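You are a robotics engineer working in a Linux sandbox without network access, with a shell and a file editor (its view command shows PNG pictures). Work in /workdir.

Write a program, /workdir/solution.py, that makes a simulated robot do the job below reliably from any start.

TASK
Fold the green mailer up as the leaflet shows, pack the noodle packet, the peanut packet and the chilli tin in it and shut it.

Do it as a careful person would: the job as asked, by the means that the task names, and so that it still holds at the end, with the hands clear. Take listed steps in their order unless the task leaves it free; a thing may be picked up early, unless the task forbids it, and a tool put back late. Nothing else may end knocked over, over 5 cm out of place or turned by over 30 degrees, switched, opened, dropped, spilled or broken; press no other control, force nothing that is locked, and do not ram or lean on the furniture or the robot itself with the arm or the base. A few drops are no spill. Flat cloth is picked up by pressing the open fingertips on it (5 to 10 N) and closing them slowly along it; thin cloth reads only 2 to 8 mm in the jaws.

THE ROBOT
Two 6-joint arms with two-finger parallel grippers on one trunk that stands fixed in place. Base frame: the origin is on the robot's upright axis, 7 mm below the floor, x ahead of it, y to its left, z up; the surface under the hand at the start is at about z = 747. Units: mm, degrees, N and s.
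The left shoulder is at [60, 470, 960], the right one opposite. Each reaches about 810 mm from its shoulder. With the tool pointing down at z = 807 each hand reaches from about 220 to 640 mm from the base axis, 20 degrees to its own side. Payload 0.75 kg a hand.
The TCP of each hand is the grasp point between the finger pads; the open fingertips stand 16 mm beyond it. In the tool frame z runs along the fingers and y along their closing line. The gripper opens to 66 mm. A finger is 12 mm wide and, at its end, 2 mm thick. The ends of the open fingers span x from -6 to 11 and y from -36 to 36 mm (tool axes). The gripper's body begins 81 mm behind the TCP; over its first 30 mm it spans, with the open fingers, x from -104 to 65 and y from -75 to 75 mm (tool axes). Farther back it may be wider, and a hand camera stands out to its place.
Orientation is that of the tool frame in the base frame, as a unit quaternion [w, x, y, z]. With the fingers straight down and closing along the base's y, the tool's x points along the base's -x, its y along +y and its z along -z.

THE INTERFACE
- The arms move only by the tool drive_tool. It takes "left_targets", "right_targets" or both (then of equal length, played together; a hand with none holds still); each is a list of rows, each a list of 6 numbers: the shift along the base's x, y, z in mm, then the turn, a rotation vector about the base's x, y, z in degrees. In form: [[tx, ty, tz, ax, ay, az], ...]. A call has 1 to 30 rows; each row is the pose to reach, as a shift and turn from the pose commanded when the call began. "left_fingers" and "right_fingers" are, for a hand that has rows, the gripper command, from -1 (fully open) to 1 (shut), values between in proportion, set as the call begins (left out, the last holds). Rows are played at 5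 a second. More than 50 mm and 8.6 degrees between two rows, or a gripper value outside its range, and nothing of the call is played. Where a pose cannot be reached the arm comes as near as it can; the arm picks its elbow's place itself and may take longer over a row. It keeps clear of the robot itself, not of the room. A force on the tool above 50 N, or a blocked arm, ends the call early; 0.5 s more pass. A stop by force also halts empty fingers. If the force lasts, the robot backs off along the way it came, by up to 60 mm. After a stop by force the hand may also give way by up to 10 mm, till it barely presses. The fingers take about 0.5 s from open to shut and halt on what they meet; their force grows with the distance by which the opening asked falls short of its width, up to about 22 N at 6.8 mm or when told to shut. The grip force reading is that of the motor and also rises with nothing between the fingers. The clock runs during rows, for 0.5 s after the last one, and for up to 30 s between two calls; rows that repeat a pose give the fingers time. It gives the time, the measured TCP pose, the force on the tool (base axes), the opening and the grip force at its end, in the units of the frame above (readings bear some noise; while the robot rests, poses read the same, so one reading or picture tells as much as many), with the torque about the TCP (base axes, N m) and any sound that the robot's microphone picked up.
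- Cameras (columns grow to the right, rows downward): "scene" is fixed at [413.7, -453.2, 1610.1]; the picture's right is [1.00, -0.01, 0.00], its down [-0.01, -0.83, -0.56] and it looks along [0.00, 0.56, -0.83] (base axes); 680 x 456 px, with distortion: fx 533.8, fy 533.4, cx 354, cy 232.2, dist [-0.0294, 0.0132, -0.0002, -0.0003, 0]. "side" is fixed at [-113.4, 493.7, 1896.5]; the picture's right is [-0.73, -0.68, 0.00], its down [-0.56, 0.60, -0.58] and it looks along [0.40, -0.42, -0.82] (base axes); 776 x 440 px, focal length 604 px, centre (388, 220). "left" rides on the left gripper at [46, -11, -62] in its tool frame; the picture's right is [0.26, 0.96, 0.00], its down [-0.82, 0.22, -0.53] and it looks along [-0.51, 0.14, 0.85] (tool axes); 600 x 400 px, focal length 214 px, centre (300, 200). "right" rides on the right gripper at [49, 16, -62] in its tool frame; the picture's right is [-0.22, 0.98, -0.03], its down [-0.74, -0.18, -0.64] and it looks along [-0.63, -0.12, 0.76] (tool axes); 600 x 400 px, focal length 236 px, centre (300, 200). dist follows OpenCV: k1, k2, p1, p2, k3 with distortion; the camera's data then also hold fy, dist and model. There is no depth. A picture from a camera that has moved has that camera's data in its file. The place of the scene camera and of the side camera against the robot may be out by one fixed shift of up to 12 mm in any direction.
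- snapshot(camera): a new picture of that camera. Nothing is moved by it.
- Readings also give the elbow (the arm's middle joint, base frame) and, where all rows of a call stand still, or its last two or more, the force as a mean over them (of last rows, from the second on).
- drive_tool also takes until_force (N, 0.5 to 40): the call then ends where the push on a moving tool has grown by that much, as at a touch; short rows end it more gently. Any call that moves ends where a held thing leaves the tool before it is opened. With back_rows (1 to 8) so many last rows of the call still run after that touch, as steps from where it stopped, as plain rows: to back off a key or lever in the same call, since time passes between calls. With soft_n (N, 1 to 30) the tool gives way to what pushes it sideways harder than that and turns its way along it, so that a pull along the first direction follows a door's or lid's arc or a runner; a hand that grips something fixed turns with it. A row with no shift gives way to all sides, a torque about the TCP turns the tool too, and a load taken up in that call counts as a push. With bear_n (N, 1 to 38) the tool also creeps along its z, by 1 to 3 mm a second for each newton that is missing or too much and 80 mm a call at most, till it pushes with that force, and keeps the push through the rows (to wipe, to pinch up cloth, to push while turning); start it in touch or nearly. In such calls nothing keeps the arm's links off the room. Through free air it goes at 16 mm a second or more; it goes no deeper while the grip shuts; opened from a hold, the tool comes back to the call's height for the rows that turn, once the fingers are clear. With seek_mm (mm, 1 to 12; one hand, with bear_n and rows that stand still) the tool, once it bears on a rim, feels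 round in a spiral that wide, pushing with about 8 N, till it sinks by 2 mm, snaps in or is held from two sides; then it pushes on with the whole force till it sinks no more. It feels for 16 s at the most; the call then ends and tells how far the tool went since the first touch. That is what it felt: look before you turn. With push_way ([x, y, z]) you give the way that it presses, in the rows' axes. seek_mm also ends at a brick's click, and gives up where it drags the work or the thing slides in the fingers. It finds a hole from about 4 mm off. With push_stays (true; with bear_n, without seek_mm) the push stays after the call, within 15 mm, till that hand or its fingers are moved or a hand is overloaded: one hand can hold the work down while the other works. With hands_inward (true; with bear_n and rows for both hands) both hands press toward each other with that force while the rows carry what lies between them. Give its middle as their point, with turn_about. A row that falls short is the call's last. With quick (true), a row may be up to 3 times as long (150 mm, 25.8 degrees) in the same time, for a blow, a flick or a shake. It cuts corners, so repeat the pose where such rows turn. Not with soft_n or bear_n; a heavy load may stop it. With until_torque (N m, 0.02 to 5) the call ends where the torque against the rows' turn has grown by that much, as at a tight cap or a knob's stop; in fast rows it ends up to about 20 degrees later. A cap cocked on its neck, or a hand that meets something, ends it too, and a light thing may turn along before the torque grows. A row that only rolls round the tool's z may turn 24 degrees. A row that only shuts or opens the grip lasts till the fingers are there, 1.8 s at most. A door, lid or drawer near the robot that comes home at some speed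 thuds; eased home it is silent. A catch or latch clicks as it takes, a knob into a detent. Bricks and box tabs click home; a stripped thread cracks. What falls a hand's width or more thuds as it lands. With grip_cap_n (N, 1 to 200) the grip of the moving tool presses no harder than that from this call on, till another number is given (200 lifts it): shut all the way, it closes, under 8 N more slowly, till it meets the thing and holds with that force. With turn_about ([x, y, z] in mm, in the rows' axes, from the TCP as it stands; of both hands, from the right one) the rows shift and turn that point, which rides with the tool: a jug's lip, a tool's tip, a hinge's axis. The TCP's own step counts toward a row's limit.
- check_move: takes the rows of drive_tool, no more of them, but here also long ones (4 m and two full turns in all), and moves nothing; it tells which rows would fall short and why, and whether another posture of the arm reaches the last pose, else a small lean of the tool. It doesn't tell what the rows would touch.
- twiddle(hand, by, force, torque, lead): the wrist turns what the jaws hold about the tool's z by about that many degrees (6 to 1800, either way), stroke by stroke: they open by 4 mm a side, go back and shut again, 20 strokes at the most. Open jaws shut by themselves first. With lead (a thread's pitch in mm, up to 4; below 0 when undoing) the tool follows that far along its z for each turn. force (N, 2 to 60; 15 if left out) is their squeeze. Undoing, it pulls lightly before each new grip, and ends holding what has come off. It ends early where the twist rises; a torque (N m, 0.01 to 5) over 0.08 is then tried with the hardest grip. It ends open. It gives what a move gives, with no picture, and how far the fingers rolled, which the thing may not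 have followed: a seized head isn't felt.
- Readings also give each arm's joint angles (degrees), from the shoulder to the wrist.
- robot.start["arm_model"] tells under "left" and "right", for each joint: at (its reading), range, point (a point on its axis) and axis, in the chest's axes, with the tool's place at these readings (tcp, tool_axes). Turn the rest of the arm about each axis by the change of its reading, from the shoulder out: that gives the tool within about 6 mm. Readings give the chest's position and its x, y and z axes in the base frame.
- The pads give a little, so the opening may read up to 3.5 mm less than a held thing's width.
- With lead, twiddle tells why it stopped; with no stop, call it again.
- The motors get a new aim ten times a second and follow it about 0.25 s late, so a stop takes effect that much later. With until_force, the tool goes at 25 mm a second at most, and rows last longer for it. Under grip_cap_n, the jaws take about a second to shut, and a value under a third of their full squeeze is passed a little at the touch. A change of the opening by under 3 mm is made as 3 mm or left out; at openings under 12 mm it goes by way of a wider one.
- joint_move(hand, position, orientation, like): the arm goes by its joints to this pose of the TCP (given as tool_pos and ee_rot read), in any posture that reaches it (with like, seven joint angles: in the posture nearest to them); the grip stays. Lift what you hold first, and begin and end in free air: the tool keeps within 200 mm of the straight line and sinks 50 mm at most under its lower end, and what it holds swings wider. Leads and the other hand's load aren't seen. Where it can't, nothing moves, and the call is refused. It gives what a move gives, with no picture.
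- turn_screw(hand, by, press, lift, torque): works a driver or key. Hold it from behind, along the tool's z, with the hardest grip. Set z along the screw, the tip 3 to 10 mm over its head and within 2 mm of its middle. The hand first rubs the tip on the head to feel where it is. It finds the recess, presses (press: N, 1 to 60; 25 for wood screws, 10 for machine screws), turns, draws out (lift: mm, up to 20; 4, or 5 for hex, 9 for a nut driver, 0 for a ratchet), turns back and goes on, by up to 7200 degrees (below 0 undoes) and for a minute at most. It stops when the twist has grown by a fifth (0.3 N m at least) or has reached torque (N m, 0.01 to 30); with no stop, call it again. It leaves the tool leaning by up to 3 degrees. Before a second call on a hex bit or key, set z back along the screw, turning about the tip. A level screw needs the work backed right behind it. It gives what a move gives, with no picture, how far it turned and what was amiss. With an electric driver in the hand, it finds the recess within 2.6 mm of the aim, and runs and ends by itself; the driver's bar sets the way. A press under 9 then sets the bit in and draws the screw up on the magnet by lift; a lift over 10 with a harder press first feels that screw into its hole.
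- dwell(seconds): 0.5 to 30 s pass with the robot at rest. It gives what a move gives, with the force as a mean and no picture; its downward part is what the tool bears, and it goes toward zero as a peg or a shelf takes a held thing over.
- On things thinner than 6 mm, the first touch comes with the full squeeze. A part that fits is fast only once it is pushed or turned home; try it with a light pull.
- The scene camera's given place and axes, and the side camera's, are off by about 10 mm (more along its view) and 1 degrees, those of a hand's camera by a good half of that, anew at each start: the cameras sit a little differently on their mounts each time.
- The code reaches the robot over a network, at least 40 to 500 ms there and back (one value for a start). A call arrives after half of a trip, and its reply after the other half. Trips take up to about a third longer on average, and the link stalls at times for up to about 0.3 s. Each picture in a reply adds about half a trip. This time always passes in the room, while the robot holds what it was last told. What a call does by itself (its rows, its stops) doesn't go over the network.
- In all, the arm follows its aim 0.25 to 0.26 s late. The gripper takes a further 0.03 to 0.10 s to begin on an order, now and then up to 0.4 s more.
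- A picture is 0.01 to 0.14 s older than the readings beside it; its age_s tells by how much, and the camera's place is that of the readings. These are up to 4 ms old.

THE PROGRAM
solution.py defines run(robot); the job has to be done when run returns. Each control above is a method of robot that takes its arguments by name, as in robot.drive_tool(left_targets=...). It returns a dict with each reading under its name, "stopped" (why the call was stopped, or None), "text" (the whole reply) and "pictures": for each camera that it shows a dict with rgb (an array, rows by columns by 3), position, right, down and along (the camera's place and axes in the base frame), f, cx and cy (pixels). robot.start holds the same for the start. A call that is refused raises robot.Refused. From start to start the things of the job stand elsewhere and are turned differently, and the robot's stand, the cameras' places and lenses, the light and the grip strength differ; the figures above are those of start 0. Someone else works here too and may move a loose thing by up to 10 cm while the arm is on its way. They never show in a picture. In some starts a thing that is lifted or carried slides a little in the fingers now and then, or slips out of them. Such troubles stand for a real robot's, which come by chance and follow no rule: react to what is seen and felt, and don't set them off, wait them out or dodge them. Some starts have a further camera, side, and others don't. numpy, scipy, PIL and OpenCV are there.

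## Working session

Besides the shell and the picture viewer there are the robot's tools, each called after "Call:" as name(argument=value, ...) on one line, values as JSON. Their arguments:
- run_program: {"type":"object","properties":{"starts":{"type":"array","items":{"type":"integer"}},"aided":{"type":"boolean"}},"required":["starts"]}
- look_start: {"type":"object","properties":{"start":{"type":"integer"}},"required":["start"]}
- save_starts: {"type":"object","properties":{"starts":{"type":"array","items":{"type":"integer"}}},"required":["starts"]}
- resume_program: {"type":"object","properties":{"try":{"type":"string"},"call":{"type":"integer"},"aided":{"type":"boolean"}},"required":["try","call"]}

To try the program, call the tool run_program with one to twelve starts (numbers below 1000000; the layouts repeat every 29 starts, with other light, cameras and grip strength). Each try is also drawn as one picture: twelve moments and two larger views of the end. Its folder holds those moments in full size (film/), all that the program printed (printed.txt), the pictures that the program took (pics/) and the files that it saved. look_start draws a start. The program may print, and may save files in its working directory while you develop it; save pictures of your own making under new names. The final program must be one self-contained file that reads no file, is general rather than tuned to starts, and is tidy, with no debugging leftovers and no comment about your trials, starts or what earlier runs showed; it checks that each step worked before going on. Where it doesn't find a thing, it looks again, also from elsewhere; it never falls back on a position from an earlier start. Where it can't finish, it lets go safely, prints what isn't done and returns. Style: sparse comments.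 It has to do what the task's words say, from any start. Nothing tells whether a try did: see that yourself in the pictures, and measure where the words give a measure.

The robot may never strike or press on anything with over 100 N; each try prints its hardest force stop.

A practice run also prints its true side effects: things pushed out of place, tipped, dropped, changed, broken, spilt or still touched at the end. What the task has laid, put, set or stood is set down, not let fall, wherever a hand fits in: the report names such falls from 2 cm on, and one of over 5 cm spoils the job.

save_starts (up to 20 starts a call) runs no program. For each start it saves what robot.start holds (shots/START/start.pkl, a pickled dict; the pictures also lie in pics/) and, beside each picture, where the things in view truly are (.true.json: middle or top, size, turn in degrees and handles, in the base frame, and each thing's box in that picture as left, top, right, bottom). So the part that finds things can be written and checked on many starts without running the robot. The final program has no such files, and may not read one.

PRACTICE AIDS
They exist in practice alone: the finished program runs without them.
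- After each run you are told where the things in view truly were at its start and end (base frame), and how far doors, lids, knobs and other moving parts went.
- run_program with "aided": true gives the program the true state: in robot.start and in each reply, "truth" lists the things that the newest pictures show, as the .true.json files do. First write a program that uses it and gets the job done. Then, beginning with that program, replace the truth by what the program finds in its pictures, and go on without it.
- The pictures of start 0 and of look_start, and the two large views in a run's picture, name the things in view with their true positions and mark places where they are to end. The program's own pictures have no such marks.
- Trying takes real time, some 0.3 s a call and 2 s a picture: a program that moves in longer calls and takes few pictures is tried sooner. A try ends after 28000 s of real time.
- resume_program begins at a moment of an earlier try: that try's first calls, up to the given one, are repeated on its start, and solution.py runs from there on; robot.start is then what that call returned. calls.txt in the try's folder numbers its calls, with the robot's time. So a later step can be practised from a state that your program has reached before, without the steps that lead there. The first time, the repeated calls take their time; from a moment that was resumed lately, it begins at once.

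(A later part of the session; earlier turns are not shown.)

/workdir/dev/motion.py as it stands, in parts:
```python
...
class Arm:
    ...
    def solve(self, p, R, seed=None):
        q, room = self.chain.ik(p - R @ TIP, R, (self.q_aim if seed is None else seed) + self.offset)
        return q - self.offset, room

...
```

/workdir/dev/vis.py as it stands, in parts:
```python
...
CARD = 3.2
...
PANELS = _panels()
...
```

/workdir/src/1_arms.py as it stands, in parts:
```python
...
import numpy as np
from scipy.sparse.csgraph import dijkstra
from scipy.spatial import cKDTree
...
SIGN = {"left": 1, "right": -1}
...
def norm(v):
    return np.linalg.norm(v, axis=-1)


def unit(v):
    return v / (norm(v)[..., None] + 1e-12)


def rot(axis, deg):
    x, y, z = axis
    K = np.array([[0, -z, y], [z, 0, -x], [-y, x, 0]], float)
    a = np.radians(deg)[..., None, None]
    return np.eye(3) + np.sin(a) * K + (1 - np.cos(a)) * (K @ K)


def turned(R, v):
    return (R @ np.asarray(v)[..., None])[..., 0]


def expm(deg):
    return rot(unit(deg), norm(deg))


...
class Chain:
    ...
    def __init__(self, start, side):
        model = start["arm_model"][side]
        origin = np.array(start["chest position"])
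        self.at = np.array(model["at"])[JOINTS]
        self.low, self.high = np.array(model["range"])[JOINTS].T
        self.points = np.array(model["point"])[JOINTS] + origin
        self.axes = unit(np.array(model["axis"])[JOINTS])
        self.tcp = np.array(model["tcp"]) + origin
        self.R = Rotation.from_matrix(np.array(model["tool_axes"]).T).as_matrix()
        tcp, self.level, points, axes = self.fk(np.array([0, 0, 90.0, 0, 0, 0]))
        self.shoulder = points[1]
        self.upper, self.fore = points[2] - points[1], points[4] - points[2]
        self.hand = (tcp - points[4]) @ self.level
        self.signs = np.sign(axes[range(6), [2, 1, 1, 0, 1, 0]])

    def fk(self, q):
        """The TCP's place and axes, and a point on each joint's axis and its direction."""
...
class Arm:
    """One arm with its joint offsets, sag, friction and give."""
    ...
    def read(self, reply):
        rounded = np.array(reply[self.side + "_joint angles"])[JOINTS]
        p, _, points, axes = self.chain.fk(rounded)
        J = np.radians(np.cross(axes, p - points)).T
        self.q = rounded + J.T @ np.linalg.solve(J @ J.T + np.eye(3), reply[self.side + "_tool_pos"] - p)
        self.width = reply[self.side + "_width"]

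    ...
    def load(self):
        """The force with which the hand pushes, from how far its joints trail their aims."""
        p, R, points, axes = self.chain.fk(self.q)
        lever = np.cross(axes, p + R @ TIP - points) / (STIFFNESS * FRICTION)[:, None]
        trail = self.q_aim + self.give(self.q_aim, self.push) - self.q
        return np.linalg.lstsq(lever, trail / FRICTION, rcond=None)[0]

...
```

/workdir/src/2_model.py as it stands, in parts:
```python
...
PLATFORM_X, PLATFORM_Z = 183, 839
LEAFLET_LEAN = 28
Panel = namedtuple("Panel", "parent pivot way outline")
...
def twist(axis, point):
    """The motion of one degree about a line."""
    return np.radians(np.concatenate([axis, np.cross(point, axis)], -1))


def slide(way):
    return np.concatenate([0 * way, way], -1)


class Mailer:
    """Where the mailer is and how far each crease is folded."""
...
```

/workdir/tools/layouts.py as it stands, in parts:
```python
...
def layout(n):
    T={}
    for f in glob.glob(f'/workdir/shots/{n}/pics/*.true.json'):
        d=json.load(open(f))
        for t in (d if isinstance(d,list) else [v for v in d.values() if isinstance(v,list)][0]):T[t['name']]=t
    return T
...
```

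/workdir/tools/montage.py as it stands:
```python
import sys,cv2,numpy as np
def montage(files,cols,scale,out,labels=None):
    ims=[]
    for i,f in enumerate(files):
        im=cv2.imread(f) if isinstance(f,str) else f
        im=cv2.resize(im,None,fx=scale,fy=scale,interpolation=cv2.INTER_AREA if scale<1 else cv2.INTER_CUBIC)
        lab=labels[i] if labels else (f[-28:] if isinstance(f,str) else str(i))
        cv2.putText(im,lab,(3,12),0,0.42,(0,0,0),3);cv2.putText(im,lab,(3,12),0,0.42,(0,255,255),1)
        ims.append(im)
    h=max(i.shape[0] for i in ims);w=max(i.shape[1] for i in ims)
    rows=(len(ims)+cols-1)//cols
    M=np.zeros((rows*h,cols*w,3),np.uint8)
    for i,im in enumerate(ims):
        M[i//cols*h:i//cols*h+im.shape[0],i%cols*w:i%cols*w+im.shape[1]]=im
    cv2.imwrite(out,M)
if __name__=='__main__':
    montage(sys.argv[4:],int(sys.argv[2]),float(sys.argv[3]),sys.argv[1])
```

```bash
cd /workdir && cat > src/3_sight.py <<'E'
# ---------------------------------------------------------------- sight

def sample(image, px):
    px = np.atleast_3d(px.T).T.astype(np.float32) if px.ndim < 3 else px.astype(np.float32)
    out = cv2.remap(image, px[..., 0], px[..., 1], cv2.INTER_LINEAR, borderMode=cv2.BORDER_CONSTANT)
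    return out[0] if len(out) == 1 else out


def climb(score, x, steps, halvings):
    """Raises a score by steps along each coordinate."""
    best = score(x)
    moves = np.diag(steps)[np.flatnonzero(steps)].astype(float)
    for _ in range(halvings):
        before = -np.inf
        while best > before:
            before = best
            for move in np.vstack([moves, -moves]):
                tried = score(x + move)
                if tried > best:
                    best, x = tried, x + move
        moves /= 2
    return x


class Camera:
    """A camera's corrections: the joint offsets of its arm, and the shift and turn on its mount."""

    def __init__(self, arm=None):
        self.arm = arm
        self.fix = np.zeros(12)
        self.cast = np.zeros(2)
        self.spread = np.array([2, 2, 2, 4, 2, 4, 6, 6, 6, 0.7, 0.7, 0.7] if arm else [1] * 6 + [10, 10, 20, 1, 1, 1])
        self.jitter = np.repeat([0.5, 0.1] if arm else [0.3, 0.02], 3)
        if arm:
            arm.offset = self.fix[:6]


class View:
    """A picture, with a map that is 1 on green, -1 on other lit things and near 0 on the dark robot."""

    def __init__(self, camera, data):
        self.camera = camera
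        self.q = camera.arm and camera.arm.q
        axes = np.transpose([data["right"], data["down"], data["along"]])
        self.given = np.array(data["position"], float), Rotation.from_matrix(axes).as_matrix()
        self.f = np.array([data["f"], data.get("fy", data["f"])], float)
        self.centre = np.array([data["cx"], data["cy"]], float) - 0.5
        self.dist = data.get("dist")
        self.rgb = cv2.GaussianBlur(np.asarray(data["rgb"], np.float32), (0, 0), 0.7)
        self.size = np.array(self.rgb.shape[1::-1])
        self.light = self.rgb.max(2) / np.float32(max(140, np.percentile(self.rgb[::3, ::3].min(2), 90)))
        logs = np.log(self.rgb + 6)
        chroma = logs[..., [1]] - logs[..., [0, 2]]
        grey = (self.light > 0.65) & (self.rgb.max(2) < 250) & (np.abs(chroma - [-0.08, 0.08]).max(2) < 0.22)
        if grey.mean() > 0.03:
            camera.cast = np.median(chroma[grey][::7], 0)
        self.chroma = (chroma - camera.cast).astype(np.float32)
        green = np.clip(np.minimum(self.chroma[..., 0], 3 * self.chroma[..., 1]) / 0.12 - 1.5, -1, 1)
        self.lit = np.clip((self.light - 0.42) / 0.15, 0.1, 1)
        self.green = np.where(green > 0, green, green * self.lit)
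        self.place()

    def place(self):
        """Applies the camera's corrections, and notes how each of them moves it."""
        (p, R), arm, fix = self.given, self.camera.arm, self.camera.fix
        joints = np.zeros((6, 6))
        if arm:
            p0, R0 = arm.chain.fk(self.q)[:2]
            p1, R1, points, axes = arm.chain.fk(self.q + arm.offset)
            p, R, joints = p1 + R1 @ R0.T @ (p - p0), R1 @ R0.T @ R, twist(axes, points)
        self.p, self.R = p + R @ fix[6:9], R @ expm(fix[9:])
        self.twists = np.vstack([joints, slide(R.T), twist(R.T, self.p)])

    def project(self, points):
        local = (points - self.p) @ self.R
        xy = local[..., :2] / np.maximum(local[..., 2:], 5.0)
        if self.dist is not None:
            k1, k2, p1, p2, k3 = self.dist
            r2 = np.minimum(np.sum(xy * xy, -1, keepdims=True), 2.0)
            xy = xy * (1 + r2 * (k1 + r2 * (k2 + r2 * k3)) + 2 * xy.clip(-2, 2) @ [[p2], [p1]]) + r2 * [p2, p1]
        return np.clip(xy * self.f + self.centre, -4000, 4000)

    def mask(self, R, t):
        px = np.round(8 * self.project(turned(R[EDGE_PANEL], EDGE_POINT) + t[EDGE_PANEL])).astype(np.int32)
        mask = np.zeros(self.green.shape, np.uint8)
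        for outline in np.split(px, np.flatnonzero(np.diff(EDGE_PANEL)) + 1):
            cv2.fillPoly(mask, [outline], 1, shift=3)
        return mask

    def cover(self, R, t):
        """The green less the other area, in square cm, that the panels cover."""
        mask = self.mask(R, t)
        return cv2.mean(self.green, mask)[0] * cv2.countNonZero(mask) * (norm(t[0] - self.p) / self.f[0] / 10) ** 2

    def outline(self, R, t):
        """The edge samples on the mailer's silhouette: their panels, places, pixels and outward normals."""
        R_, t_ = R[EDGE_PANEL], t[EDGE_PANEL]
        points = turned(R_, EDGE_POINT) + t_
        px = self.project(points)
        along, out, up = (self.project(points + turned(R_, way)) - px for way in (EDGE_ALONG, EDGE_OUT, Z))
        normal = unit(along[:, ::-1] * [1, -1])
        normal *= np.sign(np.sum(normal * out, 1, keepdims=True))
        points = points + R_[:, :, 2] * np.sign(np.sum(normal * up, 1, keepdims=True)) * CARD / 2
        px, depth, mask = self.project(points), (points - self.p) @ self.R[:, 2:], self.mask(R, t)
        seen = (depth[:, 0] > 25) & (px > 5).all(1) & (px < self.size - 6).all(1)
        for gap in (2.0, np.maximum(4.5, 5 * self.f[0] / np.maximum(depth, 25))):
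            seen &= sample(mask, px + normal * gap) == 0
        return EDGE_PANEL[seen], points[seen], px[seen], normal[seen]

    def edges(self, R, t, reach):
        """Where green ends near the silhouette: the panels, the offsets, and the offsets' change with a twist."""
        panels, points, px, normal = self.outline(R, t)
        if len(px) < 2:
            return panels[:0], np.zeros(0), np.zeros((0, 6))
        s = np.arange(-reach - 4, reach + 4.1, 0.5)
        line = px[:, None] + normal[:, None] * s[:, None]
        green, shade = sample(self.green, line), sample(self.rgb, line) @ [0.5, 0.2, 0.3]
        step, rise = (np.roll(shade, -k, 1) - np.roll(shade, k, 1) for k in (1, 6))
        good = (np.roll(green, 6, 1) > 0) & (np.roll(green, -6, 1) < -0.3) & (rise > 0.12 * shade)
        good &= (step >= np.roll(step, 1, 1)) & (step > np.roll(step, -1, 1)) & (step > 0.15 * rise)
        good[:, :8] = good[:, -8:] = False
        i = np.flatnonzero(good.any(1))
        k = np.where(good, np.abs(s), np.inf)[i].argmin(1)
        a, b, c = (step[i, k + j] for j in (-1, 0, 1))
        slope = np.sum((self.project(points[i, None] + np.eye(3)) - px[i, None]) * normal[i, None], 2)
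        return panels[i], s[k] + 0.25 * (a - c) / (a - 2 * b + c), np.c_[np.cross(points[i], slope), slope]


def fit(views, mailer, spread, reaches, known=None):
    """Moves the mailer onto the edges in the views, and returns how many edges agree and how sure each value is.

    `known` maps cameras to what other views have told of them; these cameras are then corrected too.
    """
    cameras, n = list(known or ()), len(STATE)
    prior = block_diag(np.diag(1 / (spread ** 2 + 1e-6)), *(known[camera] for camera in cameras))
    moved = np.zeros(len(prior))
    for reach in reaches:
        frames, twists, rows = mailer.frames(), mailer.twists(), []
        for view in views:
            view.place()
            panels, offsets, slopes = view.edges(*frames, reach)
            own = -slopes @ view.twists.T
            J = np.hstack([slopes @ twists.T * MOVED_BY[panels]] + [own * (c is view.camera) for c in cameras])
            rows.append((J, own[:, 6:] * view.camera.jitter, offsets, offsets.copy()))
        scale = max(0.5, reach / 5)
        for _ in range(4):
            H, g, shakes = prior.copy(), -prior @ moved, []
            for J, shake, offsets, rest in rows:
                w = 1 / (scale ** 2 + rest ** 2) / 4
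                shakes.append(np.linalg.solve(shake.T * w @ shake + np.eye(6), shake.T * w))
                steady = (J - shake @ (shakes[-1] @ J)).T * w
                H, g = H + steady @ J, g + steady @ offsets
            step = np.linalg.solve(H, g)
            for (J, shake, offsets, rest), solver in zip(rows, shakes):
                rest[:] = offsets - J @ step
                rest -= shake @ (solver @ rest)
        moved += step
        mailer.state += step[:n]
        for camera, part in zip(cameras, step[n:].reshape(-1, 12)):
            camera.fix += part
    for view in views:
        view.place()
    return np.array([np.sum(np.abs(row[3]) < 1.2) for row in rows]), np.linalg.inv(H)


def match(layers, shapes, yaws, low, high, cell):
    """Finds where level shapes (height, weight, outline) best cover the (view, map) layers: x, y, yaw and score."""
    grid = np.stack(np.meshgrid(*(np.arange(a, b, cell) for a, b in zip(low, high))), -1)
    maps = {z: np.mean([sample(layer, view.project(np.insert(grid, 2, z, 2))) for view, layer in layers], 0)
            for z in {shape[0] for shape in shapes}}
    half = int(max(norm(shape[2]).max() for shape in shapes) / cell) + 2
    best = (0, 0, 0, -np.inf)
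    for yaw in yaws:
        kernels = {z: np.zeros((2 * half + 1, 2 * half + 1), np.float32) for z in maps}
        for z, weight, outline in shapes:
            corners = outline @ rot(Z, yaw)[:2, :2].T / cell + half
            cv2.fillPoly(kernels[z], [np.round(8 * corners).astype(np.int32)], weight, shift=3)
        score = sum(cv2.filter2D(maps[z], -1, kernels[z], borderType=cv2.BORDER_CONSTANT) for z in maps)
        score /= sum(kernel.clip(0).sum() for kernel in kernels.values())
        if score.max() > best[3]:
            best = (*grid.reshape(-1, 2)[score.argmax()], yaw, score.max())
    return best


def oblong(length, width):
    return np.array([(1, 1), (-1, 1), (-1, -1), (1, -1)]) * [length / 2, width / 2]
E
cat > tools/build.py <<'E'
import glob,sys
parts=[open(f).read().rstrip('\n') for f in sorted(glob.glob('/workdir/src/[0-9]*.py'))]
code='\n\n\n'.join(parts)+'\n'
open('/workdir/dev/prog.py','w').write(code)
if len(sys.argv)>1:
    tail='' if sys.argv[1]=='final' else '\n\n'+'\n'.join(sys.argv[2:])+'\n'+open('/workdir/dev/tail.py').read()
    open('/workdir/solution.py','w').write(code+tail)
E
sed -i 's/^from scipy.sparse.csgraph import dijkstra/from scipy.linalg import block_diag\nfrom scipy.sparse.csgraph import dijkstra/' src/1_arms.py
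python3 tools/build.py && cat > /tmp/t.py <<'E'
import sys,pickle,time;sys.path[:0]=['tools','dev']
from layouts import layout
from prog import *
np.set_printoptions(precision=1,suppress=True,linewidth=200)
for n in range(40):
    st=pickle.load(open(f'shots/{n}/start.pkl','rb'));M=layout(n)['green mailer'];t0=time.time()
    arms={s:Arm(st,s) for s in SIGN};cams={c:Camera(arms.get(c)) for c in st['pictures']}
    views={c:View(cams[c],d) for c,d in st['pictures'].items()};t1=time.time()
    fixed=[v for v in views.values() if not v.camera.arm]
    x,y,yaw,sc=match([(v,v.green) for v in fixed],[(741,1,p.outline[:,:2]) for p in PANELS.values()],range(-180,180,6),(0.,-700.),(1000,700),8);t2=time.time()
    m=Mailer([x,y,741,yaw]);T=np.r_[M['centre'],M['yaw']+90]
    for s in SIGN:
        v=views[s];F=m.frames()
        def score(o):v.camera.fix[:6]=o;v.place();return v.cover(*F)
        score(climb(score,np.zeros(6),[0,0,0,4,4,4],3))
    sp=np.r_[30,30,8,5,np.zeros(16)];t3=time.time()
    k,C=fit(list(views.values()),m,sp,(20,12,8,5,3,3),{c:np.diag(c.spread**-2.) for c in cams.values()})
    print(n,np.array([x,y,741,yaw])-T,'%.2f'%sc,m.state[:4]-T,np.sqrt(np.diag(C))[:4],k,np.diff([t0,t1,t2,t3,time.time()]))
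E
python3 /tmp/t.py
```

```text
0 [16. -4. -8.  3.] 0.80 [ 5.6 -3.7 -6.9 -0.1] [5.9 5.6 5.2 0.5] [271 274 119 246] [0.1 0.1 0.1 0.1]
1 [ 12. -14.  -8.  -1.] 0.85 [ 6.8 -3.7 -4.8 -0.5] [6.  6.5 5.1 0.5] [260 248  48 311] [0.1 0.1 0.1 0.1]
2 [ 6. -1.  9.  0.] 0.80 [ 3.4  1.6  0.8 -0.4] [6.5 6.5 5.6 0.5] [276 259   7 230] [0.1 0.1 0.1 0.1]
3 [-9. 19. -8.  1.] 0.65 [-1.1  4.1 -7.7  0.3] [7.2 6.  5.4 0.6] [238 194  88 198] [0.1 0.1 0.  0.1]
4 [ 0. -8. -3.  0.] 0.66 [-2.1 -1.9 -3.7 -0.1] [6.6 6.3 5.3 0.5] [202 136  35 225] [0.1 0.1 0.  0.1]
5 [ -7. -10.  -8.  -1.] 0.76 [-2.4 -3.1 -4.  -0.4] [6.7 6.6 5.5 0.5] [307 165  27 259] [0.1 0.1 0.1 0.1]
6 [  5. -14.  -1.   3.] 0.61 [ 3.6 -3.7  0.6 -0.1] [5.7 5.9 5.1 0.5] [325 265  80 176] [0.1 0.1 0.  0.1]
7 [-6. -2.  2. -2.] 0.56 [ 1.9  2.3 -2.1  0.5] [6.2 5.9 5.3 0.5] [154 228  73 320] [0.1 0.1 0.  0.1]
8 [29. 11. -6.  2.] 0.81 [ 7.   6.  -6.7 -0.3] [5.7 6.  5.3 0.5] [257 271  34 300] [0.1 0.1 0.1 0.1]
9 [-6.  5.  0. -1.] 0.73 [-0.5  2.6 -3.9  0.1] [5.6 5.5 4.9 0.5] [255 222 165 305] [0.1 0.1 0.  0.1]
10 [ 5. 17.  3. -2.] 0.72 [ 4.6 -1.2 -3.8 -0.1] [6.1 5.5 5.1 0.5] [215 262  70 265] [0.1 0.1 0.1 0.1]
11 [ -2. -12.  -5.   2.] 0.86 [-1.7  0.  -5.1  0.4] [5.9 5.8 5.2 0.5] [286 206  51 298] [0.1 0.1 0.1 0.1]
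12 [ -3. -27.  -6.   0.] 0.77 [ 2.7 -6.9  0.6  0.3] [7.9 6.6 5.2 0.4] [256 217  55 242] [0.1 0.1 0.  0.1]
13 [ 2.  1. -4.  3.] 0.73 [ 0.1 -0.3  0.4  0.2] [5.7 6.2 5.2 0.5] [307 233  68 304] [0.1 0.1 0.  0.1]
14 [8. 4. 7. 2.] 0.56 [ 4.4 -1.9  0.9 -0.6] [7.5 6.  5.  0.5] [291 246  69 134] [0.1 0.1 0.1 0.1]
15 [-4.  8.  1. -3.] 0.62 [-5.8 -2.5 -5.4 -0.2] [7.6 6.1 5.2 0.5] [233 245 105 213] [0.1 0.1 0.1 0.1]
16 [ 11. -14.  -1.   1.] 0.80 [ 3.5 -6.2 -5.  -0.3] [5.5 5.8 4.9 0.5] [227 170  96 291] [0.1 0.1 0.  0.1]
17 [ 1. 18.  2. -4.] 0.74 [ 3.4 -1.1  4.2 -0.5] [8.  6.  4.9 0.5] [259 261  54 292] [0.1 0.1 0.1 0.1]
18 [-7. -9.  4.  0.] 0.57 [-2.6 -5.2  3.3  0. ] [5.8 6.6 5.3 0.6] [223 134  96 132] [0.1 0.1 0.1 0.1]
19 [-10.   3.   8.  -2.] 0.74 [-2.   4.9 -1.8 -0.7] [6.3 6.1 5.5 0.5] [240 184  32 284] [0.1 0.1 0.  0.1]
20 [ -9. -11.   4.   2.] 0.80 [-4.   0.2  3.2 -0.2] [5.9 5.9 5.6 0.5] [236 219  60 306] [0.1 0.1 0.1 0.1]
21 [19. 13.  9. -3.] 0.76 [ 4.6  3.7 -1.2 -0.4] [5.5 6.4 5.1 0.4] [267 194  58 287] [0.1 0.1 0.  0.1]
22 [-21.  24.   9.  -1.] 0.48 [-11.2   5.4   3.1  -0.4] [7.8 6.  5.2 0.5] [223 221  64 200] [0.1 0.1 0.  0.1]
23 [-5. 15.  5.  0.] 0.67 [ 1.1  6.3 -2.7  0.4] [5.7 6.9 5.2 0.4] [244 204  53 267] [0.1 0.1 0.  0.1]
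24 [  8. -17.  -2.   2.] 0.82 [  2.3 -10.9   0.6  -0.2] [5.8 5.9 5.2 0.5] [258 220  74 214] [0.1 0.1 0.  0.1]
25 [-11.  -2.  -1.   1.] 0.50 [-1.6 -0.5  3.2 -0.3] [7.3 6.7 5.9 0.6] [128 195  18 222] [0.1 0.1 0.  0.1]
26 [-9. 11. -2.  3.] 0.79 [ 8.6 -3.1 -4.8 -0.4] [5.7 5.9 4.9 0.4] [236 201  56 316] [0.1 0.1 0.  0.1]
27 [-2. -1.  6. -2.] 0.72 [-1.2 -1.2  3.4 -0.1] [6.  6.5 5.1 0.5] [290 189  57 154] [0.1 0.1 0.1 0.1]
28 [20. -1. -6.  1.] 0.83 [ 9.4 -1.2 -5.3  0.7] [6.  6.3 5.4 0.5] [256 240  53 305] [0.1 0.1 0.1 0.1]
29 [-8. 12. -8. -3.] 0.77 [ 2.   0.8 -3.6 -0.4] [5.8 5.8 5.  0.5] [278 239  90 220] [0.1 0.1 0.  0.1]
30 [ -4. -14.  -8.  -1.] 0.78 [-0.8 -5.8 -4.4 -0.5] [5.8 5.5 4.9 0.5] [273 292  84 265] [0.1 0.1 0.  0.1]
31 [-2. 15.  9. -6.] 0.58 [-1.4  1.2  0.9 -0.1] [6.2 5.8 5.2 0.5] [227 268  78 270] [0.1 0.1 0.1 0.1]
32 [ -9. -21.  -8.   1.] 0.80 [-6.1  2.5  0.2 -0.7] [7.5 5.6 4.8 0.5] [226 252  84 262] [0.1 0.1 0.  0.1]
33 [  8. -16.  -3.   0.] 0.60 [-0.3 -1.  -4.2 -0.6] [6.4 6.3 5.3 0.5] [218 151  62 236] [0.1 0.1 0.  0.1]
34 [-15.   6.  -8.  -1.] 0.64 [ 0.1 -3.6 -7.4 -0.2] [5.9 5.7 5.2 0.5] [242 213  57 267] [0.1 0.1 0.1 0.1]
35 [-3. 17. -1. -3.] 0.69 [ 1.9  0.3 -4.1 -0.2] [5.5 5.7 5.  0.5] [298 197 104 270] [0.1 0.1 0.1 0.1]
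36 [  2. -10.   2.  -2.] 0.78 [-1.1 -3.6  0.2 -0.1] [7.8 5.7 5.  0.5] [281 266 106 240] [0.1 0.1 0.  0.1]
37 [-11. -13.  -6.   2.] 0.64 [ 2.8 -1.5 -2.3 -0.2] [5.7 5.8 4.9 0.5] [260 256 110 245] [0.1 0.1 0.1 0.1]
38 [-14.  -3.   0.  -1.] 0.68 [-4.1  1.   0.4 -0.1] [5.8 5.9 5.1 0.4] [265 225  77 226] [0.1 0.1 0.  0.1]
39 [-3. 17.  3. -2.] 0.47 [-2.3  2.6 -2.5 -0.1] [6.2 6.1 5.4 0.5] [225 267  59 217] [0.1 0.1 0.  0.1]
```

```bash
cd /workdir && python3 tools/leaf0.py
```

```text
[ 3.9998e+02  2.9860e+02  4.9000e-01  5.9175e+02 -1.2797e+02 -5.5300e+00
  5.7273e+02 -2.1205e+02 -9.3600e+00] 28.192771045008797 4.728781530611769
[(134, 219, 3819), (143, 62, 2336), (10, 48, 4800), (-123, 41, 7336)]
[(4, 217, 2365), (-121, 218, 2114), (128, 211, 3908), (133, 131, 2724), (5, 132, 2440), (-123, 121, 1341), (1, 49, 4703), (128, 48, 4515), (-122, 49, 6358)]
```

View /workdir/view/a.png

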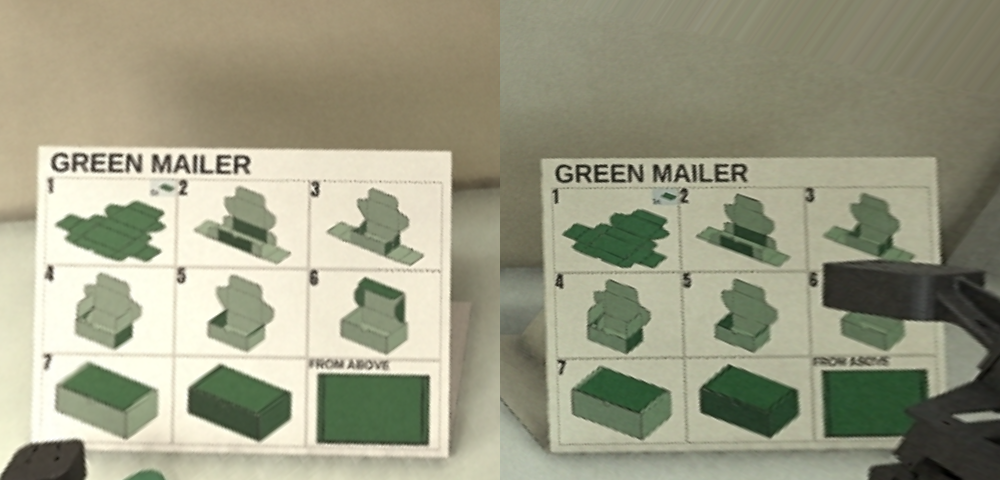

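```bash
cd /workdir && cat >> src/3_sight.py <<'E'


def find_blank(views, z):
    shapes = [(z, 1, panel.outline[:, :2]) for panel in PANELS.values()]
    x, y, yaw, score = match([(v, v.green) for v in views], shapes, range(-180, 180, 6), (0, -700), (1000, 700), 8.0)
    return Mailer([x, y, z, yaw]) if score > 0.3 else None


def find_leaflet(views, z):
    """Finds the stand by its four dark green drawings, given as (up its face, to the left, width, weight)."""
    bars = [(up, left, width, weight) for up in (26, 48, 68) for left, width, weight in
            ((-60, 280, -1.5), (-122, 104, 1), (5, 90, 1))]
    bars += [(68, 135, 70, 1), (215, 135, 95, 1), (2, -60, 260, -0.7), (92, -60, 260, -0.7)]
    shapes = [(z + up * cos(LEAFLET_LEAN), weight, oblong(10, width) + (up * sin(LEAFLET_LEAN), left))
              for up, left, width, weight in bars]
    x, y, yaw, score = match([(v, v.green.clip(0)) for v in views], shapes, range(-30, 31, 2), (300, -700), (1100, 500), 5.0)
    return (x, y, z, yaw), score


def wood(view):
    warm = np.minimum(-view.chroma[..., 0] / 0.05, (view.chroma[..., 1] - view.chroma[..., 0]) / 0.14)
    return np.clip(warm - 1.2, -1, 1) * view.lit


def find_board(views, z):
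    shapes = [(z + BOARD[2], -1, oblong(*BOARD[:2] + 50)), (z + BOARD[2], 1, oblong(*BOARD[:2]))]
    x, y, yaw, score = match([(v, wood(v)) for v in views], shapes, range(-90, 90, 3), (0, -700), (1000, 700), 5.0)
    return (x, y, z, yaw), score
E
sed -i 's/^LEAFLET_LEAN = 28/LEAFLET_LEAN = 28\nBOARD = np.array([300.0, 135.0, 8.0])/' src/2_model.py
python3 tools/build.py && cat > tools/first.py <<'E'
import sys,pickle,time;sys.path[:0]=['/workdir/tools','/workdir/dev']
from layouts import layout
from prog import *
from montage import montage
np.set_printoptions(precision=1,suppress=True,linewidth=200)
def first(n):
    st=pickle.load(open(f'/workdir/shots/{n}/start.pkl','rb'))
    arms={s:Arm(st,s) for s in SIGN};cams={c:Camera(arms.get(c)) for c in st['pictures']}
    views={c:View(cams[c],d) for c,d in st['pictures'].items()}
    m=find_blank([v for v in views.values() if not v.camera.arm],741)
    for s in SIGN:
        v=views[s];F=m.frames()
        def score(o):v.camera.fix[:6]=o;v.place();return v.cover(*F)
        score(climb(score,np.zeros(6),[0,0,0,4,4,4],3))
    fit(list(views.values()),m,np.r_[30,30,8,5,np.zeros(16)],(20,12,8,5,3,3),{c:np.diag(c.spread**-2.) for c in cams.values()})
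    return st,views,m
E
cat > /tmp/t.py <<'E'
import sys;sys.path[:0]=['tools']
from first import *
ims=[];rows=[]
for n in range(40):
    st,views,m=first(n);V=[views['scene'],views['side']]
    L,s=find_leaflet(V,m['z']-1.6);L1,s1=find_leaflet([views[k] for k in('scene','left','right')],m['z']-1.6);B,sb=find_board(V,m['z']-1.6);T=layout(n).get('small goods board')
    rows.append([s,s1,*(np.array(L1)-L)[[0,1,3]],sb,*((np.array(B)[[0,1,3]]-[*T['centre'][:2],T['yaw']+90]+90)%180-90 if T else [0,0,0]),*(T['size'][:2] if T else[135,300])])
    v=views['scene' if n%2 else 'side'];im=v.rgb[...,::-1].astype(np.uint8).copy()
    R=rot(Z,L[3])@rot(Y,28);cv2.polylines(im,[v.project(np.array([(0,200,0),(0,200,300),(0,-200,300),(0,-200,0)])@R.T+L[:3]).astype(np.int32)],True,(0,0,255),2)
    cv2.polylines(im,[v.project(np.c_[oblong(300,135),[8]*4]@rot(Z,B[3]).T+B[:3]).astype(np.int32)],True,(255,0,0),2);ims.append(im)
np.set_printoptions(precision=2);print(np.percentile(rows,[0,10,50,90,100],0))
montage(ims[:30],6,.34,'view/a.png')
E
python3 /tmp/t.py
```

```text
[[  0.36   0.38  -5.    -5.    -8.     0.66 -12.   -15.    -3.   130.   277.  ]
 [  0.56   0.42  -0.5   -5.     0.     0.84  -4.2   -8.1   -2.   131.   281.8 ]
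 [  0.67   0.48   0.     0.     0.     1.     1.    -0.5    0.   136.5  300.  ]
 [  0.76   0.56   5.     5.     2.     1.18   7.     4.1    3.   146.   322.2 ]
 [  0.81   0.63  15.    10.     4.     1.23  13.     9.     3.   150.   324.  ]]
```

View /workdir/view/a.png

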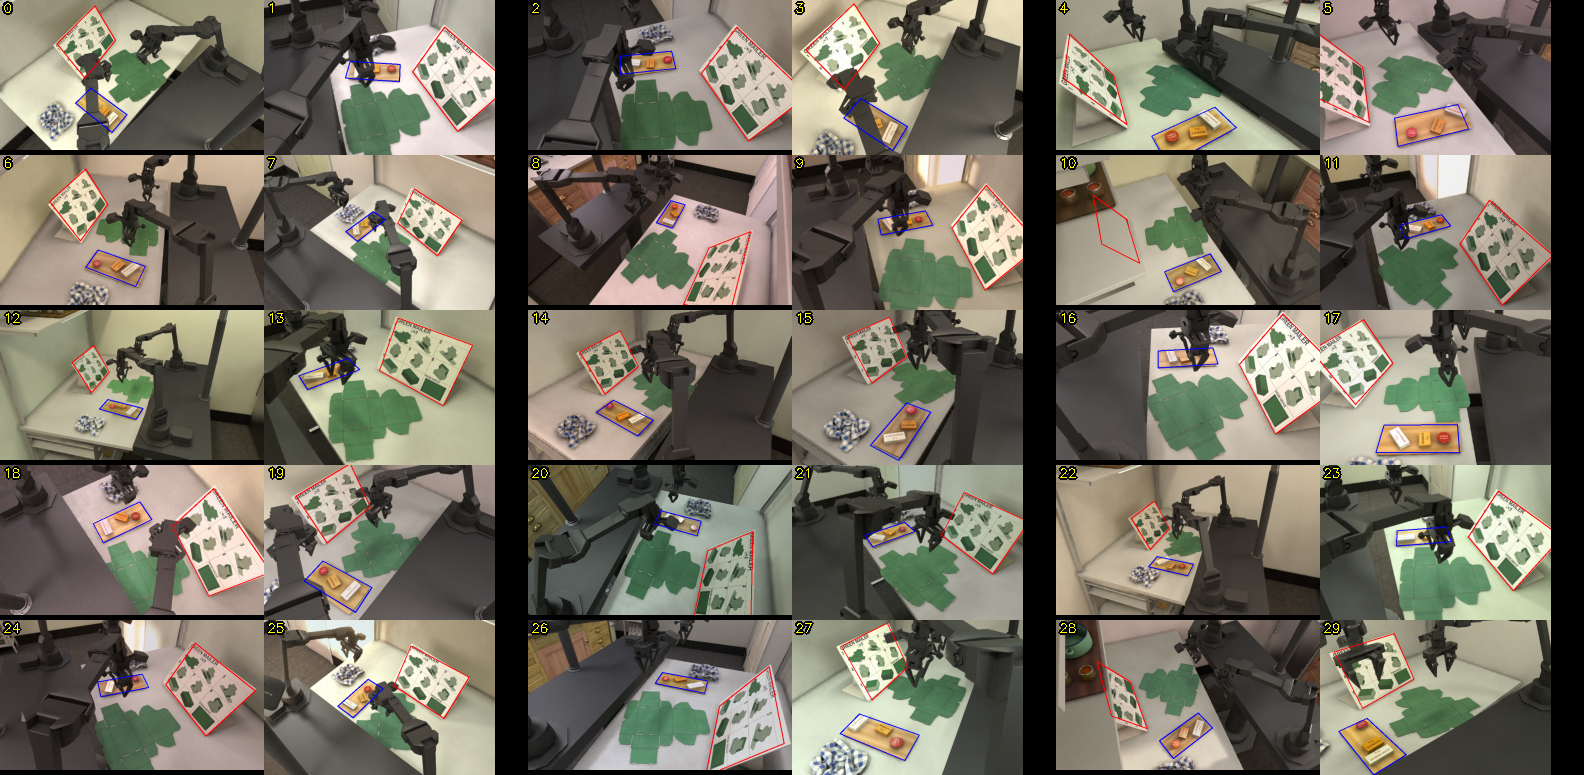

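```bash
cd /workdir && cat runs/*/printed.txt | grep "^  !" | sed 's/[0-9.]\+/N/g' | cut -c1-260 | sort | uniq -c | sort -rn | head -20; grep -h "stopped in" -r runs/*/printed.txt | head -3 | cut -c1-400; python3 - <<'E'
import pickle,glob
seen=set()
for f in sorted(glob.glob('/workdir/runs/*/log.pkl')):
    try:st,log=pickle.load(open(f,'rb'))
    except Exception:continue
    for r in [st]+[l[3] for l in log if l[0]=='pic' and isinstance(l[3],dict)]:
        for k in r:
            kk=''.join(c for c in k if not c.isdigit())
            if kk not in seen and not k.startswith(('left_','right_','chest','pictures','arm_model','truth','text')):seen.add(kk);print(f[14:17],repr(k),repr(r[k])[:200])
E
```

```text
     12   ! {'stops so far': 'N, the hardest at N N'}
      3   ! {'stopped': 'stopped in row N (right hand): the held thing left the tool; the commanded pose is now the measured one'}
      3   ! {'right hand out of reach, approached as far as the arm can': "row N (row N: the arm would meet the robot's body; short by N mm and N degrees)"}
      3   ! {'heard': 'click, click'}
      2   ! {'stopped': 'stopped in row N (right hand): the force on the tool passed its limit at N N (the readings are from after the stop); the commanded pose is now the measured one'}
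      2   ! {'stopped': 'stopped in row N (left hand): the force on the tool passed its limit at N N (the readings are from after the stop); the commanded pose is now the measured one'}
      1   ! {'stopped': 'stopped in row N (left hand): the held thing left the tool; the commanded pose is now the measured one'}
   [-230.4   -0.9] 0/1/1   [-229.6   -0.7] 0/1/1  ! {'stopped': 'stopped in row 3 (right hand): the force on the tool passed its limit at 53 N (the readings are from after the stop); the commanded pose is now the measured one', 'stops so far': '1, the hardest at 53 N', 'stopped in row 3 (right hand)': 'the force on the tool passed its limit at 53 N (the readings are from after the stop); the comma
   [-232.6   -0.7] 0/1/1  ! {'stopped': 'stopped in row 3 (right hand): the force on the tool passed its limit at 57 N (the readings are from after the stop); the commanded pose is now the measured one', 'stops so far': '2, the hardest at 57 N', 'stopped in row 3 (right hand)': 'the force on the tool passed its limit at 57 N (the readings are from after the stop); the commanded pose is now the mea
   [-232.2   -0.1] 0/1/1  ! {'stopped': 'stopped in row 9 (right hand): the force on the tool passed its limit at 53 N (the readings are from after the stop); the commanded pose is now the measured one', 'stops so far': '3, the hardest at 57 N', 'stopped in row 9 (right hand)': 'the force on the tool passed its limit at 53 N (the readings are from after the stop); the commanded pose is now the mea
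004 'stopped' None
004 'time_s' 0.0
004 "right joints allow a turn about the tool's z of" [250.0, -90.0]
004 "left joints allow a turn about the tool's z of" [30.0, -310.0]
040 'stopped in row 8 (right hand)' 'the held thing left the tool; the commanded pose is now the measured one'
045 'taken' ''
089 'stops so far' '1, the hardest at 50 N'
```

```bash
cd /workdir && for n in 061 069 072 074 079 080; do echo "== $n"; cut -c1-230 runs/${n}_*/printed.txt | sed 's/ F\[[^]]*\]//; s/  */ /g'; done | head -100
```

```text
== 061
in #28 r[152.7 -82.3 0.2] e[ 6.2 -6.3 0.4] L[ 1 6 -2] w66 M[ 385 -112 749] -103/0 back=5 wingR=16
fork #31 r[ 34.4 -67.6 74. ] e[-1.3 -0.6 -2.6] L[-3 -1 -2] w66 M[ 385 -113 749] -103/0 back=110 lid=2 wingR=7
out #32 r[ 111.9 -170. 61.4] e[ 1.7 -0.1 1.7] L[0 0 0] w66 M[ 386 -114 749] -104/0 back=54 wingR=7
set #37 l[-85.5 112. 5.8] e[0.5 0.1 0.3] L[ -3 4 -28] w46 r[120.4 -72.1 69.7] e[-1.3 1.2 1.2] F[-9 -2 3] L[ 0 -1 1] w0 M[ 383 -109 749] -104/0 back=54 wingR=8
95 #38 r[ 53.2 -62.7 76.6] e[-2.5 1.8 -0.6] L[ 0 1 -2] w0 M[ 384 -109 751] -104/3 back=96 front=3 wingR=7
130 #39 r[ 14.7 -58.8 51. ] e[-5.4 1.1 -1.8] L[-1 1 -4] w0 M[ 384 -110 749] -104/0 back=135 wingR=7
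top #40 r[ 12.5 -59. 47.5] e[-2.7 1. 2.2] L[ -1 4 -11] w0 M[ 383 -110 749] -104/0 back=138 bearR=-2 lid=2 wingR=7
top #41 r[ 11. -58.3 44.3] e[-0.7 1.6 6.8] L[ -3 5 -22] w0 M[ 383 -110 749] -104/0 back=141 bearR=-5 lid=4 wingR=7
top #42 r[ 10.6 -57.6 39.3] e[1.8 2.3 9.2] L[ -4 4 -27] w0 M[ 382 -110 749] -105/0 back=143 bearR=-9 lid=2 wingR=7
back #43 r[ 77.3 -69. 44.3] e[ 0.3 -0. 0.5] L[ 2 2 -2] w0 M[ 382 -110 749] -106/0 back=79 lid=1 wingR=7
rest #45 M[ 382 -110 749] -106/0 wingR=7
hold #49 l[-1. 62.2 5.6] e[0.3 0.2 0.1] L[ -1 1 -27] w55 M[ 383 -104 749] -105/0 back=79 lid=1
 #56 z1.1 finger[ 0.2 -1.4 -1.4] w60 L[ 3.1 0.7 -6.5] yaw-105.0 1.0
 #58 z37.1 finger[ 0.2 -1.8 -1. ] w55 L[5.8 0.3 4.3] yaw-105.0 36.2
78 #60 r[-55.1 -17.6 29.1] e[ 9.3 -1.7 1.9] L[ 0 1 -1] w30 M[ 384 -105 749] -105/0 back=79 front=13 lid=1
real 144
abort front 13
== 069
hold #50 l[ 2.5 148.9 5.5] e[-0.5 0. -0.1] L[ 0 0 -28] w66 M[ 383 -105 749] -105/0 back=79
 #56 z1.1 finger[ 0.1 -1.6 -1.4] w60 L[ 2.6 -1.1 -3.9] yaw-105.0 1.0
 #58 z34.1 finger[-0.5 -1.1 -1.4] w56 L[6.1 0.3 2.4] yaw-105.0 32.8
64 #59 r[-78.6 29.2 44.4] e[ 4.9 -0.8 1.2] L[ 4 -1 1] w43 M[ 385 -105 749] -105/0 back=70 fearL=1 front=76 topL=2
120 #60 r[-29.3 30.7 40.2] e[6.5 0.7 0.2] L[ 2 -4 0] w34 M[ 385 -105 749] -105/0 back=70 fearL=1 front=124 topL=2
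top #61 r[-19.7 29.4 31.3] e[ 3.1 -0.6 1.5] L[ 4 0 -7] w34 M[ 385 -105 749] -105/0 back=70 fearL=-6 fearR=-5 front=140 topL=2
rest #64 r[-81.3 29.5 88.3] e[-0.9 -0.8 -2. ] L[ 0 -1 3] w34 M[ 385 -105 749] -105/0 back=70 fearL=-1 fearR=-1 front=78 topL=2
ear #68 r[ 27.5 -68.5 15.6] e[-1. -0.4 -1.3] L[0 0 0] w0 M[ 388 -103 749] -104/0 back=74 bearR=125 fearL=-1 fearR=-1 topL=1 wingR=7
rest #69 M[ 388 -103 749] -104/0 bearR=69 fearL=-1 fearR=-1 topL=1 wingR=7
ear #72 r[-33.7 -63.1 16.2] e[-0.5 0.2 -0.9] L[-3 -6 7] w0 M[ 404 -104 749] -101/0 bearR=69 fearL=-1 fearR=2 front=111 topL=1 topR=1
rest #73 M[ 404 -104 749] -101/0 bearR=69 fearL=-1 fearR=1 topL=1 topR=1
real 112
== 072
 #99 z3.1 finger[-2.6 -1. -3.8] w58 L[ 0.4 -3. -5. ] yaw-105.0 0.3 1.2 0.9
 #101 z62.5 finger[-1.9 -1.2 -4.8] w46 L[-1.9 -2. 1.2] yaw-105.0 13.9 16.8 14.9
up #102 l[ 3. 78.1 105.9] e[2.9 3.2 1.5] L[-3 2 0] w47 M[ 390 -105 749] -105/0 back=71 bearL=90 bearR=69 fearL=90 fearR=79 front=72 innerL=8 outerL=90 topL=15
rest #103 l[ -0.7 212.2 81.8] e[-0.7 0.1 -1.4] L[-1 0 1] w47 M[ 390 -105 749] -105/0 back=71 bearL=73 bearR=69 fearL=69 fearR=79 front=72 innerL=2 outerL=44 topL=7
90 #105 l[ 1.6 78.5 110.5] e[1.6 2.2 1.6] L[ 2 -3 -3] w66 M[ 390 -105 749] -105/0 back=71 bearL=90 bearR=69 fearL=90 fearR=79 front=72 innerL=8 outerL=90 topL=14
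85 #106 l[ 5. 48.8 80.4] e[5. 1.8 7. ] L[-1 0 -3] w66 M[ 390 -105 749] -105/0 back=71 bearL=103 bearR=69 fearL=103 fearR=79 front=72 innerL=15 outerL=92 topL=56
100 #107 l[ 5.1 48.1 67.2] e[5.1 1.8 5.5] L[ 0 -1 -3] w63 M[ 390 -105 749] -105/0 back=71 bearL=103 bearR=69 fearL=103 fearR=79 front=72 innerL=31 outerL=92 topL=61
115 #108 l[ 5.7 51.3 54.9] e[5.7 2.5 4.5] L[-3 2 -3] w55 M[ 390 -105 749] -105/0 back=72 bearL=103 bearR=69 fearL=103 fearR=79 front=72 innerL=62 outerL=93 topL=50
free #110 l[ 3.5 48.9 55.3] e[3.5 0.1 4.9] L[-2 2 0] w55 M[ 388 -107 749] -105/0 back=72 bearL=102 bearR=69 fearL=102 fearR=79 front=72 innerL=62 outerL=93 topL=50
over #113 r[ -1.4 -84.4 75.2] e[-1.3 -0.4 0.2] L[ 2 4 -2] w66 M[ 404 -115 749] -89/0 back=71 bearL=90 bearR=69 fearL=89 fearR=78 front=72 innerL=66 outerL=88 topL=51
on #114 r[ -1.2 -83.4 63.4] e[-1.1 0.6 1.4] L[ -1 -1 -11] w66 M[ 404 -114 749] -89/0 back=71 bearL=89 bearR=69 fearL=89 fearR=78 front=71 innerL=66 outerL=88 topL=51
52 #115 r[ -2.1 -84. 60.6] e[-2.1 -0. 0.6] L[ 0 0 -9] w52 M[ 404 -114 749] -89/0 back=71 bearL=89 bearR=69 fearL=89 fearR=78 front=71 innerL=66 outerL=88 topL=51
40 #116 r[ -1.4 -83.1 59. ] e[-1.3 0.9 2. ] L[ 4 6 -12] w40 M[ 406 -113 749] -89/0 back=71 bearL=89 bearR=69 fearL=89 fearR=78 front=71 innerL=67 outerL=87 topL=51
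28 #117 r[ 1.2 -80.6 59. ] e[1.2 3.4 5. ] L[ 2 3 -17] w29 M[ 405 -113 749] -90/0 back=71 bearL=89 bearR=69 fearL=89 fearR=81 front=73 innerL=67 outerL=87 topL=51
real 102
abort back 71
== 074
0 #119 r[ 2.9 -86.1 54.7] e[ 1.6 -0.4 0.7] L[ 2 5 -11] w27 M[ 387 -105 749] -105/0 bearL=89 bearR=66 fearL=89 fearR=78 innerL=58 outerL=90 topL=54 wingR=7
18 #120 r[ 3.5 -84.9 51.8] e[ 3.6 -1. 1.8] L[ 2 6 -18] w15 M[ 388 -104 749] -105/0 bearL=90 bearR=66 fearL=90 fearR=78 innerL=58 outerL=90 topL=54 wingR=7
8 #121 r[ 3.3 -83.7 47.4] e[3.4 0.3 1.4] L[ 2 5 -18] w6 M[ 389 -103 749] -105/0 bearL=90 bearR=66 fearL=90 fearR=78 innerL=58 outerL=90 topL=55 wingR=7
135 #122 l[ 3.9 57.8 42.2] e[3.9 1.7 5.1] L[ 2 -2 -5] w40 M[ 388 -101 749] -104/0 bearL=90 bearR=63 fearL=90 fearR=77 innerL=67 outerL=90 topL=67 wingR=7
150 #123 l[ 4.1 66.4 34.6] e[4. 2.1 5.3] L[ 0 -1 -2] w31 M[ 387 -100 749] -104/0 bearL=90 bearR=62 fearL=90 fearR=76 innerL=76 outerL=90 topL=73 wingR=7
165 #124 l[ 7.8 78.3 30.5] e[7.8 4.3 6.7] L[-8 5 3] w21 M[389 -99 750] -105/0 bearL=89 bearR=60 fearL=89 fearR=74 innerL=85 outerL=89 topL=79 wingR=7
180 #125 l[13.6 88.5 36.8] e[13.5 3.7 15.8] L[-6 3 4] w10 M[392 -98 754] -106/3 bearL=90 bearR=59 fearL=90 fearR=73 innerL=109 outerL=90 outerR=3 topL=71 wingR=7
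real 20
== 079
shut #127 l[ 1.5 91.5 27.7] e[1.4 1. 0.6] L[-3 2 0] w8 M[383 -94 751] -102/1 back=91 bearR=56 fearL=90 fearR=73 innerL=111 outerL=90 outerR=1 topL=69 wingR=7
down #128 l[-1.7 92.5 16. ] e[ -1.8 2. -11.1] L[ -6 5 -23] w9 M[381 -94 749] -102/0 back=91 bearR=56 fearL=90 fearR=73 innerL=107 outerL=90 topL=73 wingL=-1 wingR=7
 ! {'heard': 'click, click'}
W off #131 M[381 -93 749] -102/0 back=90 bearR=55 fearL=90 fearR=71 innerL=99 outerL=90 topL=81 wingR=7
in #133 r[ 48.9 -68.9 34.1] e[ 0.2 -0.9 0.5] L[-1 -1 1] w40 M[382 -93 749] -102/0 back=90 bearR=133 fearL=90 fearR=71 innerL=99 outerL=90 topL=81 wingL=-1 wingR=7
nip #134 r[ 57.2 -68.3 33.7] e[ 0.5 -0.3 0.7] L[ 3 5 -4] w6 M[383 -92 749] -102/0 back=88 bearR=172 fearL=90 fearR=71 innerL=99 outerL=90 topL=81 wingL=-1 wingR=4
out #135 M[383 -92 749] -102/0 back=88 bearR=92 fearL=90 fearR=71 innerL=99 outerL=90 topL=81 wingR=4
in #137 r[-47.7 -68.1 33.9] e[ 1.3 -0.1 0.3] L[-1 -1 -1] w40 M[383 -92 749] -102/0 back=88 bearR=92 fearL=90 fearR=132 front=87 innerL=99 outerL=90 topL=81 wingL=-1
nip #138 r[-56.1 -68. 34.9] e[0.8 0. 1.8] L[-2 -3 -1] w6 M[382 -92 749] -102/0 back=88 bearR=92 fearL=90 fearR=172 front=88 innerL=99 outerL=90 topL=81 wingL=-1
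out #139 M[382 -92 749] -102/0 back=88 bearR=92 fearL=90 fearR=93 innerL=99 outerL=90 topL=81 wingL=-1
end #140 M[382 -92 749] -102/0 back=88 bearL=90 fearL=90 fearR=93 innerL=99 outerL=90 topL=81 wingL=-1
real 59
== 080
turned #142 l[ 7.4 89.2 14.3] e[ 1.3 0.1 -0. ] L[ 0 5 -1] w9 M[424 -81 749] -56/0 back=88 bearL=90 bearR=92 fearL=90 fearR=93 front=88 innerL=99 lid=-2 outerL=90 topL=81 wingL=-1
 #151 z3.3 finger[-5.7 0.6 -5. ] w58 L[-2.2 3.8 -3.2] yaw-55.0 0.2 1.2 1.3
 #153 z65.0 finger[-4.1 -0.2 -7.2] w44 L[ 1.4 2.8 -2.7] yaw-55.0 13.5 21.2 14.3
up #154 r[ 0.1 -78.7 103.7] e[ 0.1 -3.9 -0.7] L[1 1 0] w46 M[425 -80 749] -55/0 back=88 fearL=90 fearR=93 innerL=99 innerR=8 lid=-2 outerL=90 outerR=90 topL=81 topR=17 wingR=4
rest #155 r[ -0. -213.2 83.5] e[-0. -1.1 0.3] L[-3 1 2] w46 M[425 -80 749] -55/0 back=88 fearL=90 front=88 innerL=99 innerR=2 outerL=90 outerR=45 topL=81 topR=8 wingL=-1 wingR=4
90 #157 r[ 0.1 -78.8 108.5] e[ 0.1 -2.5 -0.4] L[0 1 0] w66 M[425 -80 749] -55/0 back=88 bearR=92 fearL=90 fearR=93 innerL=99 innerR=7 outerL=90 outerR=90 topL=81 topR=16 wingR=4
85 #158 r[ 1.5 -51.3 77.9] e[ 1.5 -4.4 4.5] L[-1 1 -1] w66 M[425 -80 749] -55/0 back=88 bearR=92 fearL=90 fearR=93 innerL=99 innerR=14 outerL=90 outerR=90 topL=81 topR=62 wingR=4
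100 #159 r[ 0.4 -46.9 64.3] e[ 0.4 -0.6 2.5] L[ 1 0 -2] w66 M[425 -80 749] -55/0 back=88 bearR=92 fearL=90 fearR=93 innerL=99 innerR=13 outerL=90 outerR=90 topL=81 topR=80 wingR=4
115 #160 r[ 1.4 -50.1 53.3] e[ 1.5 -1.4 2.9] L[-2 0 -1] w55 M[425 -80 749] -55/0 back=88 bearR=92 fearL=90 fearR=93 innerL=99 innerR=12 outerL=90 outerR=90 topL=81 topR=97 wingR=4
135 #161 r[ 2.2 -57.6 41.3] e[ 2.2 -0.8 3.5] L[-4 0 -4] w41 M[425 -80 749] -55/0 back=88 bearR=92 fearL=90 fearR=92 innerL=99 innerR=31 outerL=90 outerR=90 topL=81 topR=99 wingR=4
150 #162 r[ 1.8 -64.9 32.9] e[ 1.8 -0.3 2.8] L[-1 0 -5] w32 M[424 -81 749] -56/0 back=88 bearR=92 fearL=90 fearR=92 innerL=99 innerR=48 outerL=90 outerR=90 topL=81 topR=99 wingR=4
163 #163 r[ 2.4 -72.6 28.9] e[2.4 0.2 3.6] L[ 0 0 -2] w23 M[424 -81 749] -56/0 back=88 bearR=92 fearL=90 fearR=92 innerL=99 innerR=60 outerL=90 outerR=90 topL=81 topR=99 wingR=4
shut #164 r[ -0.3 -90.9 30.5] e[ 2.7 -0.5 3.5] L[-1 0 -3] w9 M[423 -82 749] -57/0 back=88 bearR=90 fearL=90 fearR=90 innerL=99 innerR=110 outerL=90 outerR=90 topL=81 topR=70 wingR=4
 ! {'heard': 'click, click'}
down #165 r[ -1.5 -91. 23.5] e[ 1.5 -0.5 -3.5] L[-12 0 -15] w9 M[423 -82 749] -57/0 back=88 bearR=90 fearL=90 fearR=90 innerL=99 innerR=99 outerL=90 outerR=90 topL=81 topR=81 wingR=4
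rock #166 r[ -2.9 -91. 20.1] e[ 0.1 -0.6 -6.9] L[-14 0 -12] w9 M[422 -82 749] -57/0 back=88 bearR=90 fearL=90 fearR=90 innerL=99 innerR=99 outerL=90 outerR=90 topL=81 topR=82 wingR=4
twist #167 r[ -5.8 -90.8 17.4] e[-2.8 -0.3 -9.6] L[-10 0 -13] w9 M[421 -83 749] -57/0 back=88 bearR=90 fearL=90 fearR=90 front=89 innerL=99 innerR=99 outerL=90 outerR=90 topL=81 topR=82
relax #168 r[ -6.4 -91. 18.9] e[-3.5 -0.5 -8.1] L[-4 0 1] w9 M[421 -84 749] -58/0 back=88 bearR=90 fearL=90 fearR=90 front=89 innerL=99 innerR=99 outerL=90 outerR=90 topL=81 topR=82
real 142
```

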